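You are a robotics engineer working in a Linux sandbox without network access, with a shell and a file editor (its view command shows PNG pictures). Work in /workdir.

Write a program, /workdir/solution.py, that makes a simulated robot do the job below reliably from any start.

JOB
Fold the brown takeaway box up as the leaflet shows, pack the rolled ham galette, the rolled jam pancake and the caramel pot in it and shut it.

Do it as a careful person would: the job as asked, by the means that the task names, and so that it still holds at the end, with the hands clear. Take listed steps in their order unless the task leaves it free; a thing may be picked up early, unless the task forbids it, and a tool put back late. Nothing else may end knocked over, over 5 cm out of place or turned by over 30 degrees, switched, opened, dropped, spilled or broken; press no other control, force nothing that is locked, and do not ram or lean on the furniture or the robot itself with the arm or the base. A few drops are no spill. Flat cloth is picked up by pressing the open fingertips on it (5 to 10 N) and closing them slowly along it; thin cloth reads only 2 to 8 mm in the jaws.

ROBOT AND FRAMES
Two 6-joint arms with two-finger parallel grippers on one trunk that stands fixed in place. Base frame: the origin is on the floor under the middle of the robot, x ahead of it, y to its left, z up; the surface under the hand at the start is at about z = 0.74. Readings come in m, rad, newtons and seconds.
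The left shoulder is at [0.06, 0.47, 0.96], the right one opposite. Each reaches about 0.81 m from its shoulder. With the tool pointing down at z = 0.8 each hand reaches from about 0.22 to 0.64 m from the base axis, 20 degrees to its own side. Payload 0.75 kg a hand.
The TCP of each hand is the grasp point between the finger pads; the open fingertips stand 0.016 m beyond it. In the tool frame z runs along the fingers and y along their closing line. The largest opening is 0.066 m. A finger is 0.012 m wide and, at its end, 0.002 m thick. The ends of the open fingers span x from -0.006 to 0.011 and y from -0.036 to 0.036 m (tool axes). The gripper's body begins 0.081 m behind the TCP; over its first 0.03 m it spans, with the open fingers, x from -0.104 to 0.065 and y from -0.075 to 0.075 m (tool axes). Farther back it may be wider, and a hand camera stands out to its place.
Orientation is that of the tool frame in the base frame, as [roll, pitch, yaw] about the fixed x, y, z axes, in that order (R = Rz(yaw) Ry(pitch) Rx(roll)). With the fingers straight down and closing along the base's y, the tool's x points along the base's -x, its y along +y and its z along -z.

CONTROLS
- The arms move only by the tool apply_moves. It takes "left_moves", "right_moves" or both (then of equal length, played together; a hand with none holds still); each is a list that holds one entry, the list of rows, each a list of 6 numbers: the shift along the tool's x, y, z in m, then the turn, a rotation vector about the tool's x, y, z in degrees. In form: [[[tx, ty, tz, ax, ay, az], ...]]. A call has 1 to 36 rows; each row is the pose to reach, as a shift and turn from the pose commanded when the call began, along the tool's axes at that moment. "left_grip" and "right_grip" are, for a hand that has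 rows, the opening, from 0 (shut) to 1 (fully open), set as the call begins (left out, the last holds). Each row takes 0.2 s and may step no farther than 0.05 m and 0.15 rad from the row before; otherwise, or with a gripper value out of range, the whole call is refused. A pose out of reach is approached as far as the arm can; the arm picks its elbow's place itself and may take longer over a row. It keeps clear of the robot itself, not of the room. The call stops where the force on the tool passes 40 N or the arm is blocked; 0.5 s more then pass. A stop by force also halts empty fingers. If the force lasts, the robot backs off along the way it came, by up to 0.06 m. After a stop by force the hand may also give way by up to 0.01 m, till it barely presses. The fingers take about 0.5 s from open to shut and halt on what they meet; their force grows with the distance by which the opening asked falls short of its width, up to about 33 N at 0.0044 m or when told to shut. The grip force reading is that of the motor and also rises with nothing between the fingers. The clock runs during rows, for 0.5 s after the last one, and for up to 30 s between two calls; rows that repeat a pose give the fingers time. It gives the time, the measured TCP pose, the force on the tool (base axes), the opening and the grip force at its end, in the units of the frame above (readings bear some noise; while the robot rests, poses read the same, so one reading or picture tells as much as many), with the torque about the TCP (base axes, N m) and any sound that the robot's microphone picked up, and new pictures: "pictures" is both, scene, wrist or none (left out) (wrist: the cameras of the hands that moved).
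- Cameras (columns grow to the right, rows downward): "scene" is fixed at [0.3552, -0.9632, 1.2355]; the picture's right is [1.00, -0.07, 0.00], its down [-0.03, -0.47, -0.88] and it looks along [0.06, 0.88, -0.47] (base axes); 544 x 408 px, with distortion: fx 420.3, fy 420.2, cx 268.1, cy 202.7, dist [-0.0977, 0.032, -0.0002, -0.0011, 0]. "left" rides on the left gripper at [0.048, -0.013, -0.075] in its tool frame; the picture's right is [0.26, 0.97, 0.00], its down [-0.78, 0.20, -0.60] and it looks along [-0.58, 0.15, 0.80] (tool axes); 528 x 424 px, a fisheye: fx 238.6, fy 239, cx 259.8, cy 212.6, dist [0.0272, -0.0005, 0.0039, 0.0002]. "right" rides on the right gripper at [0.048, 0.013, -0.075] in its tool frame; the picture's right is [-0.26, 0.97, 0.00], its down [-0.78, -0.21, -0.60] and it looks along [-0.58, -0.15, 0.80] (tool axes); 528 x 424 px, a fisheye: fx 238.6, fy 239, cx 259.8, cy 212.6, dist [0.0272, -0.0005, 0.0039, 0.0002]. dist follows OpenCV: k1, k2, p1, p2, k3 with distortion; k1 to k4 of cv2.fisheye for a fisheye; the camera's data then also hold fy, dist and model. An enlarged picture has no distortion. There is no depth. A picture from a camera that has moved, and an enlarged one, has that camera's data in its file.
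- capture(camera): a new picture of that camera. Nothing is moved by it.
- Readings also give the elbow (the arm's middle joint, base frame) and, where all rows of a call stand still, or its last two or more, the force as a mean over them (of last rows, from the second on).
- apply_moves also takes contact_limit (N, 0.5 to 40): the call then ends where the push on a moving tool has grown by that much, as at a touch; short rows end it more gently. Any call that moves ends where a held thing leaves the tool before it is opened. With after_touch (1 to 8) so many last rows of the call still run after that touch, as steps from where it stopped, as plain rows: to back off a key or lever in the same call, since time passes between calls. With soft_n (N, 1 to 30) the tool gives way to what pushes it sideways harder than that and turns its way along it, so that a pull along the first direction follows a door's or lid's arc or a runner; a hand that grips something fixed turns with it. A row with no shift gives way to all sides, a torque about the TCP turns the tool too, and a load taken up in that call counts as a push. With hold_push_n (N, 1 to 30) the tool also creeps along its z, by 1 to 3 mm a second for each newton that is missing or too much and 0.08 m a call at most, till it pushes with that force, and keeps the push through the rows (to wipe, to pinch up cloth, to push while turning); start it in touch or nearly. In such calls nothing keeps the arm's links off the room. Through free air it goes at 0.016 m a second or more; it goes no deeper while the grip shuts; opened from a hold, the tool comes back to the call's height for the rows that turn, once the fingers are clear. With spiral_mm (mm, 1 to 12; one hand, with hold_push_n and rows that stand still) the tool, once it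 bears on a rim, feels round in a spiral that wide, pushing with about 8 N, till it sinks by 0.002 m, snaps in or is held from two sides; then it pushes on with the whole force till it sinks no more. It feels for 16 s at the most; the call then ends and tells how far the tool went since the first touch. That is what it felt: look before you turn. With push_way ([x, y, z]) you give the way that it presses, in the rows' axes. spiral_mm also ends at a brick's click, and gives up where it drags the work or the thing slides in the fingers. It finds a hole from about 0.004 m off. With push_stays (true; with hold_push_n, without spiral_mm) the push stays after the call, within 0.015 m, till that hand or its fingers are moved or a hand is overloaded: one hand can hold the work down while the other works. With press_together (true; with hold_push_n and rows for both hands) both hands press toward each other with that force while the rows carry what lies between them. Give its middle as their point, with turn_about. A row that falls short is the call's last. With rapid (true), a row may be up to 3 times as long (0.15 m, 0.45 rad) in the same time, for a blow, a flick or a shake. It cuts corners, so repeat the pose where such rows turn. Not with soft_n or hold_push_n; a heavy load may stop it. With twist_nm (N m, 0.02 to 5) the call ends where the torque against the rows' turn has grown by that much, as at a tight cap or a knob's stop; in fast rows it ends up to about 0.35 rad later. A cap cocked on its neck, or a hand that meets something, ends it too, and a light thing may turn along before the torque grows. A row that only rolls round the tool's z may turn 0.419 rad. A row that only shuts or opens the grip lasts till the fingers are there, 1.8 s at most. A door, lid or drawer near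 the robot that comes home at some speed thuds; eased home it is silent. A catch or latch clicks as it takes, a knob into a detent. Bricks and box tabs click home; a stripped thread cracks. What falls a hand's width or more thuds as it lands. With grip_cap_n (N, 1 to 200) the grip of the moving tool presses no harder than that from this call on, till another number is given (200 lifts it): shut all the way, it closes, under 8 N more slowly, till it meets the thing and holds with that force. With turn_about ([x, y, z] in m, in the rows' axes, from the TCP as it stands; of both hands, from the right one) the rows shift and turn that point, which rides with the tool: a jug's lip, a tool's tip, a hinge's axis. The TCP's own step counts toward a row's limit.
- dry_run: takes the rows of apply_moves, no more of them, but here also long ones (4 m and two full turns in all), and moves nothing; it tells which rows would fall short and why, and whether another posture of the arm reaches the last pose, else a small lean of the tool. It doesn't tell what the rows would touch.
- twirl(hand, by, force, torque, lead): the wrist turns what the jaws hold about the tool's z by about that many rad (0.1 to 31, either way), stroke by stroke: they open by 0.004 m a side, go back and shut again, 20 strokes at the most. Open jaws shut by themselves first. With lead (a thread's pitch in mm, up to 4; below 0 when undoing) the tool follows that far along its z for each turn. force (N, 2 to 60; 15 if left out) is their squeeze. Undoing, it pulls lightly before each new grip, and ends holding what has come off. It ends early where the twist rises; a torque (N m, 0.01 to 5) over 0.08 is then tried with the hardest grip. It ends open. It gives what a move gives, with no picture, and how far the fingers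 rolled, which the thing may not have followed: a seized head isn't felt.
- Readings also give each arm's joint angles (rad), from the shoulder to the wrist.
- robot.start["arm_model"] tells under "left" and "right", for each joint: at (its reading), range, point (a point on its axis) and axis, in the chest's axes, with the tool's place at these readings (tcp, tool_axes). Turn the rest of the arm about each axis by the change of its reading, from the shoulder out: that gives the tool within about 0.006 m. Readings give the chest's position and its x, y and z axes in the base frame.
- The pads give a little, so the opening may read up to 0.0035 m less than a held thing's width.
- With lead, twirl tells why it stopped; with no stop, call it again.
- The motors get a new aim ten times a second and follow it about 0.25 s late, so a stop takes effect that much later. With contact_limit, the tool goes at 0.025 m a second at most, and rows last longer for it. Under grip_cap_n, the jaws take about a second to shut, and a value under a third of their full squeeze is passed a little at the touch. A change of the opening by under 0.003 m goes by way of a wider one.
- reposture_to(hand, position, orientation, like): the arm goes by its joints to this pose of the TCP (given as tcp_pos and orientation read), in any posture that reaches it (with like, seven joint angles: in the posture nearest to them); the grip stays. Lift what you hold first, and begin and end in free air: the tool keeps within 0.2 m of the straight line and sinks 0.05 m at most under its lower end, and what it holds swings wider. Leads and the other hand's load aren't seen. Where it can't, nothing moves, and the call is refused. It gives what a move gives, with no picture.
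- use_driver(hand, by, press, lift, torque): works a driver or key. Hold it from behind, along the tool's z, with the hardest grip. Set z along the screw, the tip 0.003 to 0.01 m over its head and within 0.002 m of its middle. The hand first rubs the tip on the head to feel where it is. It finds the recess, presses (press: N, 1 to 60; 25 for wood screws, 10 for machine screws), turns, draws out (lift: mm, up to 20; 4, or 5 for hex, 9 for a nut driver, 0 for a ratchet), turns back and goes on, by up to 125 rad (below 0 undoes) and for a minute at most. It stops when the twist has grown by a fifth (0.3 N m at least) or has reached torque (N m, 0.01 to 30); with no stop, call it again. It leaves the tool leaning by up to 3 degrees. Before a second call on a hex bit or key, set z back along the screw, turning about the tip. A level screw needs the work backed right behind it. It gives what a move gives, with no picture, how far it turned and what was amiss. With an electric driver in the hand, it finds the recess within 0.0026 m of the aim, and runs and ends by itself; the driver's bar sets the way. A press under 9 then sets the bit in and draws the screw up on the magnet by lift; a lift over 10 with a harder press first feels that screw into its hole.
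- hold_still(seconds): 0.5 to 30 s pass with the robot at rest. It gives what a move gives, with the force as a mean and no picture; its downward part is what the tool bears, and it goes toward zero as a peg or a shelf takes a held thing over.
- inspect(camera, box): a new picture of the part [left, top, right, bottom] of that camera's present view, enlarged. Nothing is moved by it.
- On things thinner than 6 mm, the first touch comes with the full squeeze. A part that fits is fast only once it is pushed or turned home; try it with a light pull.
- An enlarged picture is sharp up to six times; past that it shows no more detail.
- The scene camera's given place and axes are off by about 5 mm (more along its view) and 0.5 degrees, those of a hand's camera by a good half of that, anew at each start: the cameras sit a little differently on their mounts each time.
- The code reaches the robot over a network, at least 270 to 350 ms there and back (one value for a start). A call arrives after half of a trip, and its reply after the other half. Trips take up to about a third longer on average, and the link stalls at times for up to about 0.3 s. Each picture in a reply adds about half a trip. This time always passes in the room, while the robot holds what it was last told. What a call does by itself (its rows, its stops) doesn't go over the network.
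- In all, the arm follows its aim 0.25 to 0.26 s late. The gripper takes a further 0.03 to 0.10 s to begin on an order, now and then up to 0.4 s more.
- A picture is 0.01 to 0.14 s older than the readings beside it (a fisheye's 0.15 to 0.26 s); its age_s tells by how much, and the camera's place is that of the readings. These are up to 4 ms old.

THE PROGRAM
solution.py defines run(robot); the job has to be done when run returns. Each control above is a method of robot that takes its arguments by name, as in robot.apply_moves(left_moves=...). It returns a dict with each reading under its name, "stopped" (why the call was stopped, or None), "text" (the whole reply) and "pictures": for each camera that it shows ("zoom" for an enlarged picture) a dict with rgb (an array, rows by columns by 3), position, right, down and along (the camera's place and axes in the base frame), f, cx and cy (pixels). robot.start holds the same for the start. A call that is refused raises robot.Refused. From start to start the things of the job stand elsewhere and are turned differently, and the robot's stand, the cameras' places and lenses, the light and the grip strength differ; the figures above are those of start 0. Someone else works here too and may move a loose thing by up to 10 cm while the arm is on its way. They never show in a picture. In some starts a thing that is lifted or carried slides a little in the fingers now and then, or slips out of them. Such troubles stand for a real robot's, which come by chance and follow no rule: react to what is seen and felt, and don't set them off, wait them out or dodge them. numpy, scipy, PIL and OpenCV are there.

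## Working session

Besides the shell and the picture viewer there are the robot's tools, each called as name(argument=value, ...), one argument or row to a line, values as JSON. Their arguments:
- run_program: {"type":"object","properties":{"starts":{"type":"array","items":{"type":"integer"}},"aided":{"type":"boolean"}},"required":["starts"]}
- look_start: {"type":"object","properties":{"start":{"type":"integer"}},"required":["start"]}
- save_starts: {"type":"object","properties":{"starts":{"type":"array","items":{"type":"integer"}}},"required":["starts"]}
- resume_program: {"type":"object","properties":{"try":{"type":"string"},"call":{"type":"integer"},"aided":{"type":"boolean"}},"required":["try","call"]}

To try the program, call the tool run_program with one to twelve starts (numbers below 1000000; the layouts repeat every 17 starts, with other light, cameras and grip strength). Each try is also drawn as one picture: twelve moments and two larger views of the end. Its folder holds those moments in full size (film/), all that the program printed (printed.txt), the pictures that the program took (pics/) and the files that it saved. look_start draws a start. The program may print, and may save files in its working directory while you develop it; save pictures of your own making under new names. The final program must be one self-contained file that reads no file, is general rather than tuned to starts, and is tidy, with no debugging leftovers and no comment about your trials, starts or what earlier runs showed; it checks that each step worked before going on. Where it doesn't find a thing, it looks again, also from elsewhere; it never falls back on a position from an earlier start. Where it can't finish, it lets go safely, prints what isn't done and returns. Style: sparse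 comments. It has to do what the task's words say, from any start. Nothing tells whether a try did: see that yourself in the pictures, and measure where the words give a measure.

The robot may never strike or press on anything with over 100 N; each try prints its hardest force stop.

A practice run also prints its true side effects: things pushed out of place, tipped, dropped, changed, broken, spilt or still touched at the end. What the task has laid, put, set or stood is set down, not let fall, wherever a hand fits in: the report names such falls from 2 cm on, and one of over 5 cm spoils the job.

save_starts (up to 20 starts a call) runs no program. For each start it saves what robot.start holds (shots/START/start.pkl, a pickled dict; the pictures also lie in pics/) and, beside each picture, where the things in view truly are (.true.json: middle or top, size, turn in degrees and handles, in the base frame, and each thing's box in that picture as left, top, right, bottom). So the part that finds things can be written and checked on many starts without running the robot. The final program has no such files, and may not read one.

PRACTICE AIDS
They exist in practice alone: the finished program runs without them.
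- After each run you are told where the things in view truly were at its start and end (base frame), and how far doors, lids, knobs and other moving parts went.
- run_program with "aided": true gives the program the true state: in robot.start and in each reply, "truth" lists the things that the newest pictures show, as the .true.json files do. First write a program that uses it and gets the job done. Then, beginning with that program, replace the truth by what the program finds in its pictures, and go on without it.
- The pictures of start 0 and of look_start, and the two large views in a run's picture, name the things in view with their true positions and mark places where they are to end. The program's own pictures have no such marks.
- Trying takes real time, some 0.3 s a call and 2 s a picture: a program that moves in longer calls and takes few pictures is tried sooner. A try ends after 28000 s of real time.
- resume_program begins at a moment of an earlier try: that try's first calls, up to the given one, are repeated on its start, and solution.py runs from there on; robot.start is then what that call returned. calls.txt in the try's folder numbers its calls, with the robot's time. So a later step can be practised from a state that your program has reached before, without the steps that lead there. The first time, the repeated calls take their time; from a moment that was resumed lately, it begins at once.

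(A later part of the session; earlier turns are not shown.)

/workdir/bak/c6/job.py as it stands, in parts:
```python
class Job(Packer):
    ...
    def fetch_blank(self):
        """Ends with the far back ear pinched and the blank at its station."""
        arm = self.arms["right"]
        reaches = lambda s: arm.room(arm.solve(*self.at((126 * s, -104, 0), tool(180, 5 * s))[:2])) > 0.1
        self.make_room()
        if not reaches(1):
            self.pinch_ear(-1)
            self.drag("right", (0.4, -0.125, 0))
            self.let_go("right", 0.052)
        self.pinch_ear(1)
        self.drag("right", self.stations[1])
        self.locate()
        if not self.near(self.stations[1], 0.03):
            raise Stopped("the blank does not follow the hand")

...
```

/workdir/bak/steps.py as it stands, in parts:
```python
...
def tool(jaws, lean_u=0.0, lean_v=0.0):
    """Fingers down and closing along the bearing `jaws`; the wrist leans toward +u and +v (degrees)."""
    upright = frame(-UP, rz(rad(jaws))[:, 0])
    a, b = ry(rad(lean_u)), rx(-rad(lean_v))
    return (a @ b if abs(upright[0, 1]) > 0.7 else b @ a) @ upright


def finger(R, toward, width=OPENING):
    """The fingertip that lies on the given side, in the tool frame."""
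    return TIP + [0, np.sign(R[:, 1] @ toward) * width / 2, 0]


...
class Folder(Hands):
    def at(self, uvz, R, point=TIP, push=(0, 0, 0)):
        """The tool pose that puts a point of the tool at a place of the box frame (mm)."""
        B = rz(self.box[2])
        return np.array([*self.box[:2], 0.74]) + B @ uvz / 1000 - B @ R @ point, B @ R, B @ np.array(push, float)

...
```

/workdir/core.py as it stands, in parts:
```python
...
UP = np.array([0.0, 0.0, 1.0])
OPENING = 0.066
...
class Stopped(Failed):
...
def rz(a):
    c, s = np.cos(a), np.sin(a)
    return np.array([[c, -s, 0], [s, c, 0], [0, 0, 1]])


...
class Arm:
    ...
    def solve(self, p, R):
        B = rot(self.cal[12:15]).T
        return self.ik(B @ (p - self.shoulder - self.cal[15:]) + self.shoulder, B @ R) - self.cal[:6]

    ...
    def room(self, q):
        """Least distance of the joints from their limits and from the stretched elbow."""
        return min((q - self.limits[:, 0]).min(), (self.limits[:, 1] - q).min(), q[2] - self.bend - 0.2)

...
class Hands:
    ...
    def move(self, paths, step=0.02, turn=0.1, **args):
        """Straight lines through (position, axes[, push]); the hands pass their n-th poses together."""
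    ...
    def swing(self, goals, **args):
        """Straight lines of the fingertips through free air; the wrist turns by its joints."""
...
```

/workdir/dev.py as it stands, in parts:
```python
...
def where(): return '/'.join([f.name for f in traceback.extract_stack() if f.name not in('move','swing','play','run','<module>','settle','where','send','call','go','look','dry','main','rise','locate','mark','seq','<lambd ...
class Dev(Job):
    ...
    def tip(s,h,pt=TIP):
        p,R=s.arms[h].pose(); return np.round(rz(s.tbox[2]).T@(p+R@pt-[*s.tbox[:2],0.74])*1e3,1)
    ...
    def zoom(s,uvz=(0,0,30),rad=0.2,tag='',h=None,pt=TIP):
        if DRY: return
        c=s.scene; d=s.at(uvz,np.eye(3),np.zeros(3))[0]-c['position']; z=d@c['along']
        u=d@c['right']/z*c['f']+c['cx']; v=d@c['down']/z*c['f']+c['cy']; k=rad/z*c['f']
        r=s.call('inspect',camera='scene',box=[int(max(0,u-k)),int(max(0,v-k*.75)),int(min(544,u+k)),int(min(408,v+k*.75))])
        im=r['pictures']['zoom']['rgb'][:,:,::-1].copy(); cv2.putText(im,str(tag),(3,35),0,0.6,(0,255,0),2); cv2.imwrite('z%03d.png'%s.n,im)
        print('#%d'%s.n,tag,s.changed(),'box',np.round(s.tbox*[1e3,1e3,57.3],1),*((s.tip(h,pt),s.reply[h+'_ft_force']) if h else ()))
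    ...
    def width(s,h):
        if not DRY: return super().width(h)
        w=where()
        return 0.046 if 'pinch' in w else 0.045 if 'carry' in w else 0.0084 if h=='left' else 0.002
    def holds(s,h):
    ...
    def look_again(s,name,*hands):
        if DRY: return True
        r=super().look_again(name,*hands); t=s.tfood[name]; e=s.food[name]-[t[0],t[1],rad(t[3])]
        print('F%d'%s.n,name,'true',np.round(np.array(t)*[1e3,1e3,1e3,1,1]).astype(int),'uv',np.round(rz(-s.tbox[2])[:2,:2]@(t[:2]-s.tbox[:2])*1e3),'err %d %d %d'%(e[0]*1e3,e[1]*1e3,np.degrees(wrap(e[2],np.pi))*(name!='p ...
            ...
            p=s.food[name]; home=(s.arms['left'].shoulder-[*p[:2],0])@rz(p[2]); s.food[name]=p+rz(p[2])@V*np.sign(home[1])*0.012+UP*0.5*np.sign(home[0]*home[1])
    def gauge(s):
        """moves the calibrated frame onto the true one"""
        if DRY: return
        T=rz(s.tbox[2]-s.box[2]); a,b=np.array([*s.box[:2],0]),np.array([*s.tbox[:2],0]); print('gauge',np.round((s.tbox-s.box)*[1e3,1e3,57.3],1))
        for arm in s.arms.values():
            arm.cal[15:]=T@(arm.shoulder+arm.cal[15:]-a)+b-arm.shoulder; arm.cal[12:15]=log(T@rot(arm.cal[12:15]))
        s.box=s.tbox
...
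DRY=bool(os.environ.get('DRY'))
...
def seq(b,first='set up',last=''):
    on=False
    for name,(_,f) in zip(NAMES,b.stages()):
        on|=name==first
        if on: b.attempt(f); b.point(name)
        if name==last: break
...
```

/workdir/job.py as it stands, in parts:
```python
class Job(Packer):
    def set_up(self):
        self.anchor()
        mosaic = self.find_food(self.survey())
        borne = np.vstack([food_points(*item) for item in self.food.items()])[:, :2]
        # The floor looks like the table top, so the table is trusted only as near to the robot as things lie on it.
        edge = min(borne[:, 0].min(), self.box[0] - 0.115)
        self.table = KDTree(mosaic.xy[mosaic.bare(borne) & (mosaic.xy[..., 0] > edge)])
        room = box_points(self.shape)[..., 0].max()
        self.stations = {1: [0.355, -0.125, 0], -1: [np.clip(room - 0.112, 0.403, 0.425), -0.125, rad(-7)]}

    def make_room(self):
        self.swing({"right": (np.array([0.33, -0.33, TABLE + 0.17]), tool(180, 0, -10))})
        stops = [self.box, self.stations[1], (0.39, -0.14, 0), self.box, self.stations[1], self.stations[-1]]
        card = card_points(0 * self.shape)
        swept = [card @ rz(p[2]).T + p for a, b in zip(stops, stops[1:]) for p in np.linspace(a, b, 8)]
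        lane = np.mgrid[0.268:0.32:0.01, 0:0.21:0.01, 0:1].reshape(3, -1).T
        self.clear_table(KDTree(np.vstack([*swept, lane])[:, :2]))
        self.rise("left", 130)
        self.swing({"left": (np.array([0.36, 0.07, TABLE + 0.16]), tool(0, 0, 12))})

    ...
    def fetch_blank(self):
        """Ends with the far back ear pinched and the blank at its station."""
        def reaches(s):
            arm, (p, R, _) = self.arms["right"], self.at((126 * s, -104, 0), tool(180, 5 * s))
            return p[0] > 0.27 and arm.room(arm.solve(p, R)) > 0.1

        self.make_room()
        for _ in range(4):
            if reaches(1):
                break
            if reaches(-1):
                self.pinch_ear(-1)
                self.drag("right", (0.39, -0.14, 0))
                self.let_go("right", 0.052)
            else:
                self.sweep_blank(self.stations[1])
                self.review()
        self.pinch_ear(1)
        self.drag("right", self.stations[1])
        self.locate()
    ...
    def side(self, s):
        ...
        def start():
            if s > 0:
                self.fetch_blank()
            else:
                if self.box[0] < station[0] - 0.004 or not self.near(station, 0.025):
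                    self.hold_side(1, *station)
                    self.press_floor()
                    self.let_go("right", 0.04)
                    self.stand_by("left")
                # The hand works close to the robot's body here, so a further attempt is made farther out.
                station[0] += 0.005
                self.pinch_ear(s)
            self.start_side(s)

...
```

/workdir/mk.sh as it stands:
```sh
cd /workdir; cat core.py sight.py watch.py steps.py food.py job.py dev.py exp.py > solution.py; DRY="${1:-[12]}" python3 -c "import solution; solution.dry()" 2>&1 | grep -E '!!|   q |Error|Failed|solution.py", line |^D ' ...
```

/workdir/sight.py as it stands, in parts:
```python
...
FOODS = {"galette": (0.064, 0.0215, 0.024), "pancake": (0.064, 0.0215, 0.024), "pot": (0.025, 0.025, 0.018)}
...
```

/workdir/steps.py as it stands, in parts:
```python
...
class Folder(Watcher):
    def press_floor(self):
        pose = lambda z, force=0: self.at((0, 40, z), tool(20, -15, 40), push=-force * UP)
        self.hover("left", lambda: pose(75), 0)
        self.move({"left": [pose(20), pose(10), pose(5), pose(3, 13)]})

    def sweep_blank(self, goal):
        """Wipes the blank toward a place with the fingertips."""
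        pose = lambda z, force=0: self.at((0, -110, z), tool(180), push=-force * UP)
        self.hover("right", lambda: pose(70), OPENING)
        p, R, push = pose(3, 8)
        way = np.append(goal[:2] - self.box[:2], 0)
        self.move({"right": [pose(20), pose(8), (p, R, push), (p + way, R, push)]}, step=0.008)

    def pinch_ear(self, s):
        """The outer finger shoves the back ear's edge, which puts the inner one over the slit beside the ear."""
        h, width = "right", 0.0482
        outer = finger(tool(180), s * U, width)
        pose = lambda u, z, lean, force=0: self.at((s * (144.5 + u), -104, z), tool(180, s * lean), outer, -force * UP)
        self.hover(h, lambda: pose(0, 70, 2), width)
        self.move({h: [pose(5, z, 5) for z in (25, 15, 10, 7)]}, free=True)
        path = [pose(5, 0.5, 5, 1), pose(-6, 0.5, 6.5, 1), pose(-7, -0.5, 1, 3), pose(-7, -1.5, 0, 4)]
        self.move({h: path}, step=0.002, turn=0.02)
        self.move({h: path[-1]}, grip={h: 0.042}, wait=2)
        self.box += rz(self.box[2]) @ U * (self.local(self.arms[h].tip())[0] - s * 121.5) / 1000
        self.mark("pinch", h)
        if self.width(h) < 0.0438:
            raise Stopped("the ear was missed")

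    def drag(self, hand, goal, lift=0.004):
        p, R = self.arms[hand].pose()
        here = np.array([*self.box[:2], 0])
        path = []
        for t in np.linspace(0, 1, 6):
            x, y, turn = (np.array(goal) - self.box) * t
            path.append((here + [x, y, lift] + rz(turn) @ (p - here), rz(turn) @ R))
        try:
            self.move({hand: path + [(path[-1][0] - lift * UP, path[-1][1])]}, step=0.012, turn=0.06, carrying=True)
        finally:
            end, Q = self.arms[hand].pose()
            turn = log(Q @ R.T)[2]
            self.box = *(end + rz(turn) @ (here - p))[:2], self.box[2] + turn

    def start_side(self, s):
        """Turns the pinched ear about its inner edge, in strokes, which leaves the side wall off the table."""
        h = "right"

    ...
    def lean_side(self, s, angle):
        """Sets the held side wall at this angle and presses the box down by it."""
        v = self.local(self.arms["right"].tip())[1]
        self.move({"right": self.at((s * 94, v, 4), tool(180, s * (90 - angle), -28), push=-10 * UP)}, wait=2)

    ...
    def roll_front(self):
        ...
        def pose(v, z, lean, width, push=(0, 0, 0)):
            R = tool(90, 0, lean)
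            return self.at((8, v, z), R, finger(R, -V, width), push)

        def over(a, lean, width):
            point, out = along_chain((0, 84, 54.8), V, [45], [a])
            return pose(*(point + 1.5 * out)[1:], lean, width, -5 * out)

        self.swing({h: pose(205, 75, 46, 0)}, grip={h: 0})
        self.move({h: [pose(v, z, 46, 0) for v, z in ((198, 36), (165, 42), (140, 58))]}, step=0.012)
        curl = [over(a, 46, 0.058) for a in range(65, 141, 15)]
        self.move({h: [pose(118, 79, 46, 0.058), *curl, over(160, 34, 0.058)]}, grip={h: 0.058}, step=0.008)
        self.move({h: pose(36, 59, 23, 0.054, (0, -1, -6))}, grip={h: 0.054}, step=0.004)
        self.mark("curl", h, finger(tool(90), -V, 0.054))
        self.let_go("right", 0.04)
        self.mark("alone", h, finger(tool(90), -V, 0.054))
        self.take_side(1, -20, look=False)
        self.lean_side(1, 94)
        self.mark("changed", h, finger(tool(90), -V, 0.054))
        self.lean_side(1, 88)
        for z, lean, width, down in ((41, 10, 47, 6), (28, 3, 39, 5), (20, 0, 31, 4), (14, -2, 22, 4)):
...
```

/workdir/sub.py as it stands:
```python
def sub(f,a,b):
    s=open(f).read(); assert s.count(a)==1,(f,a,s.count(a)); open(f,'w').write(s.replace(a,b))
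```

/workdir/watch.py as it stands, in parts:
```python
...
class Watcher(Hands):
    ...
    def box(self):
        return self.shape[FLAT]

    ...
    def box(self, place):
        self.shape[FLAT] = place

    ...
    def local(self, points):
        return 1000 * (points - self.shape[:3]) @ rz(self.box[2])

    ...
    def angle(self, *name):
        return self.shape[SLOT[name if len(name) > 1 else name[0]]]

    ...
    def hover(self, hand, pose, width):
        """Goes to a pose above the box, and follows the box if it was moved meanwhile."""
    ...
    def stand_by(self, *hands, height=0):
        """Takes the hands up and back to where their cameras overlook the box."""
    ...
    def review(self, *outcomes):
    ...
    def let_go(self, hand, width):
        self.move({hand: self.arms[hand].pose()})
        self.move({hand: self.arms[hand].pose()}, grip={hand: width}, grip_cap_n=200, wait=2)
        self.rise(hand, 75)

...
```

```bash
cd /workdir && python3 - <<'E'
from sub import sub
s=open('steps.py').read()
a,b=s.index('    def sweep_blank'),s.index('    def drag(')
s=s[:a]+'''    def sweep_blank(self, goal):
        """Wipes the blank toward a place with the fingertips."""
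        pose = lambda z, force=0: self.at((-40, -110, z), tool(180), push=-force * UP)
        self.hover("right", lambda: pose(70), OPENING)
        p, R, push = pose(3, 7)
        way = np.append(goal[:2] - self.box[:2], 0)
        self.move({"right": [pose(20), pose(8), (p, R, push), (p + way, R, push)]}, step=0.005)

    def close_on_ear(self, s, pose):
        for _ in range(3):
            with suppress(Stopped):
                self.move({"right": pose}, grip={"right": 0.042}, wait=2)
                break
        self.box += rz(self.box[2]) @ U * (self.local(self.arms["right"].tip())[0] - s * 121.5) / 1000
        self.mark("pinch", "right")
        if self.width("right") < 0.0438:
            raise Stopped("the ear was missed")

    def pinch_far_ear(self):
        """The outer finger shoves the back ear's edge, which puts the inner one over the slit beside the ear."""
        h, width = "right", 0.0482
        outer = finger(tool(180), U, width)
        pose = lambda u, z, lean, force=0: self.at((144.5 + u, -104, z), tool(180, lean), outer, -force * UP)
        self.hover(h, lambda: pose(0, 70, 2), width)
        self.move({h: [pose(5, z, 5) for z in (25, 15, 10, 7)]}, free=True)
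        path = [pose(5, 0.5, 5, 1), pose(-6, 0.5, 6.5, 1), pose(-7, -0.5, 1, 3), pose(-7, -1.5, 0, 4)]
        self.move({h: path}, step=0.002, turn=0.02)
        self.close_on_ear(1, path[-1])

    def pinch_near_ear(self):
        """The inner finger slides over the blank, which the left hand holds, till it drops into the slit."""
        h, width = "right", 0.056
        inner = finger(tool(180), U, width)
        pose = lambda u, z, lean, force=0: self.at((-u, -104, z), tool(180, lean), inner, -force * UP)
        self.hover(h, lambda: pose(91, 70, 0), width)
        self.move({h: [pose(91, z, 2) for z in (25, 15, 10, 7)]}, free=True)
        self.move({h: [pose(90, 5, 2), pose(90, 2.5, 2, 5)]}, step=0.002)
        for aim in (102, 105, 108, 111):
            self.move({h: pose(aim, 1.5, 2, 5)}, step=0.001)
            reached = -self.local(self.arms[h].tip())[0] - 500 * self.width(h)
            if reached > 97:
                break
        self.move({h: pose(reached + 1, -0.5, 0, 4)}, step=0.002, turn=0.02)
        self.close_on_ear(-1, pose(reached - 4, -1, 0, 4))

'''+s[b:]
open('steps.py','w').write(s)
sub('steps.py','''        v = self.local(self.arms["right"].tip())[1]
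        self.move({"right": self.at((s * 94, v, 4),''','''        _, v, z = self.local(self.arms["right"].tip())
        self.move({"right": self.at((s * 94, v, z - 4.5),''')
sub('steps.py','''        self.swing({h: pose(205, 75, 46, 0)}, grip={h: 0})
        self.move({h: [pose(v, z, 46, 0) for v, z in ((198, 36), (165, 42), (140, 58))]}, step=0.012)
        curl = [over(a, 46, 0.058) for a in range(65, 141, 15)]
        self.move({h: [pose(118, 79, 46, 0.058), *curl, over(160, 34, 0.058)]}, grip={h: 0.058}, step=0.008)
''','''        if self.angle("rim") + self.angle("inner") < 60:
            self.swing({h: pose(205, 75, 46, 0)}, grip={h: 0})
            self.move({h: [pose(v, z, 46, 0) for v, z in ((198, 36), (165, 42), (140, 58))]}, step=0.012)
            curl = [over(a, 46, 0.058) for a in range(65, 141, 15)]
            self.move({h: [pose(118, 79, 46, 0.058), *curl, over(160, 34, 0.058)]}, grip={h: 0.058}, step=0.008)
        else:
            self.swing({h: pose(160, 100, 46, OPENING)}, grip={h: OPENING})
            self.move({h: [pose(*p, OPENING) for p in ((120, 72, 46), (70, 80, 46), (46, 78, 38))]}, step=0.008)
''')
sub('job.py','''        def reaches(s):
            arm, (p, R, _) = self.arms["right"], self.at((126 * s, -104, 0), tool(180, 5 * s))
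            return p[0] > 0.27 and arm.room(arm.solve(p, R)) > 0.1

        self.make_room()
        for _ in range(4):
            if reaches(1):
                break
            if reaches(-1):
                self.pinch_ear(-1)
                self.drag("right", (0.39, -0.14, 0))
                self.let_go("right", 0.052)
            else:
                self.sweep_blank(self.stations[1])
                self.review()
        self.pinch_ear(1)
''','''        arm = self.arms["right"]
        self.make_room()
        for _ in range(4):
            p, R, _ = self.at((126, -104, 0), tool(180, 5))
            if p[0] > 0.29 and arm.room(arm.solve(p, R)) > 0.1:
                break
            self.sweep_blank(self.stations[1])
            self.review()
        self.pinch_far_ear()
''')
sub('job.py',"stops = [self.box, self.stations[1], (0.39, -0.14, 0), self.box, self.stations[1], self.stations[-1]]","stops = [self.box, self.stations[1], self.stations[-1]]")
sub('job.py',"0.403, 0.425","0.41, 0.425")
sub('job.py','''                    self.press_floor()
                    self.let_go("right", 0.04)
                    self.stand_by("left")
''','')
sub('job.py','''                self.pinch_ear(s)
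''','''                self.press_floor()
                self.let_go("right", 0.04)
                self.pinch_near_ear()
                self.stand_by("left")
''')
sub('dev.py',"return 0.046 if 'pinch' in w","return 0.046 if '_ear' in w and 'fold' not in w and 'front' not in w and 'back' not in w")
E
cat > exp.py <<'E'
MARK=()
def go(b):
    lay=lambda x,y: np.hypot(b.tbox[0]-x/1e3,b.tbox[1]-y/1e3)<0.004
    walls,reroll=lay(387,-111),lay(375,-181)
    bad={1} if reroll else set()
    def mark(tag,h=None,*a):
        w=where()
        if 'shut' in w and walls or 'roll_front' in w and reroll: b.zoom(tag=tag,h=h)
        if tag=='pinch': print('pinch %.1f %.1f'%(b.reply['right_gripper_width']*1e3,b.tip('right')[2]))
        if tag=='shut' and 'roll_front' in w and bad: bad.clear(); raise Stopped('test')
    b.mark=mark
    seq(b,last='fill')
    if walls:
        for v,l in ((-48,25),(42,5)):
            P=lambda u,z: b.at((u,v,z),tool(0,0,l))
            b.swing({'left':P(0,80)},grip={'left':0}); b.move({'left':P(0,8)},step=0.008,free=True)
            b.move({'left':[P(0,8),P(11,8),P(-11,8),P(0,8),P(0,80)]},grip={'left':OPENING},step=0.004)
        b.review(); [b.look_again(n) for n in FOODS]
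    seq(b,'close')
E
sh mk.sh "range(17)" | grep -v "D carry\|D time" | sed 's/ *!! [0-9]*//' | sort | uniq -c | sort -rn | head -40
```

```text
     32  fold/seat_front {'arms': 10}
     17  fold/raise_front {'ltable': 11}
     17  fold/fold_ear {'arms': 10}
     16  fold/seat_front {'arms': 11}
      6  fetch_blank/pinch_far_ear {'rroom': -47}
      6  carry/carry {'lplat': 10}
      5  carry/carry {'lroom': 14}
      2  pinch_far_ear/hover {'rroom': -47}
      2  carry/carry {'lroom': 12}
      1 D stop test
      1 D start 9
      1 D start 8
      1 D start 7
      1 D start 6
      1 D start 5
      1 D start 4
      1 D start 3
      1 D start 2
      1 D start 16
      1 D start 15
      1 D start 14
      1 D start 13
      1 D start 12
      1 D start 11
      1 D start 10
      1 D start 1
      1 D start 0
      1 D rake galette
      1  rake/rake {'lroom': 10}
      1  pinch_far_ear/hover {'rroom': 29}
      1  pinch_far_ear/close_on_ear {'rroom': -47}
      1  pinch_far_ear/close_on_ear {'rroom': -2}
      1  fetch_blank/make_room {'lroom': 14}
      1  fetch_blank/drag {'rroom': 0}
      1  fetch_blank/drag {'rroom': -44}
      1  carry/carry {'lroom': 27}
      1  carry/carry {'lroom': 20}
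      1      q right [ 0.69  1.38  0.21  0.    1.56 -1.44]
      1      q right [ 0.69  1.37  0.22 -0.    1.56 -1.44]
      1      q right [ 0.69  1.29  0.21  0.01  1.7  -1.45]
```

```bash
cd /workdir && python3 - <<'E'
from sub import sub
sub('dev.py',"    def gauge(s):",'''    def sweep_blank(s,goal):
        print('D sweep',s.box); super().sweep_blank(goal)
        if DRY: s.box=s.box+np.append(goal[:2]-s.box[:2],0)*0.5
    def gauge(s):''')
E
sh mk.sh "range(17)" | grep  "D start\|sweep\|rroom\|rplat\|Error" | tr '\n' ' '
```

```text
D start 0 D start 1 D sweep [ 0.379  -0.057   0.5646] D sweep [ 0.367  -0.091   0.5646] D sweep [ 0.361  -0.108   0.5646] D sweep [ 0.358  -0.1165  0.5646]   !! 51 fetch_blank/pinch_far_ear {'rroom': 29} D start 2 D start 3 D start 4 D start 5 D sweep [ 0.4444 -0.0892  0.2003] D start 6 D sweep [ 0.3868 -0.067   0.3351] D start 7 D start 8 D start 9 D start 10 D start 11 D start 12 D start 13 D start 14 D start 15 D start 16 
```

```bash
cd /workdir && python3 - <<'E'
from sub import sub
sub('job.py','''        self.make_room()
        for _ in range(4):
            p, R''','''        for _ in range(4):
            self.make_room()
            p, R''')
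sub('job.py',"self.sweep_blank(self.stations[1])","self.sweep_blank(np.append([0.49, -0.2] - p[:2], 0))")
sub('steps.py','''    def sweep_blank(self, goal):
        """Wipes the blank toward a place with the fingertips."""''','''    def sweep_blank(self, way):
        """Wipes the blank along with the fingertips; it follows them only part of the way."""''')
sub('steps.py','''        way = np.append(goal[:2] - self.box[:2], 0)
''','')
sub('dev.py',"s.box+np.append(goal[:2]-s.box[:2],0)*0.5","s.box+goal*0.5")
E
sh mk.sh "range(17)" | grep  "D start\|sweep\|rroom\|rplat\|Error" | tr '\n' ' '
```

```text
D start 0 D start 1 D sweep [ 0.379  -0.057   0.5646] D start 2 D start 3 D start 4 D start 5 D sweep [ 0.4444 -0.0892  0.2003] D start 6 D sweep [ 0.3868 -0.067   0.3351] D start 7 D start 8 D start 9 D start 10 D start 11 D start 12 D start 13 D start 14 D start 15 D start 16 
```

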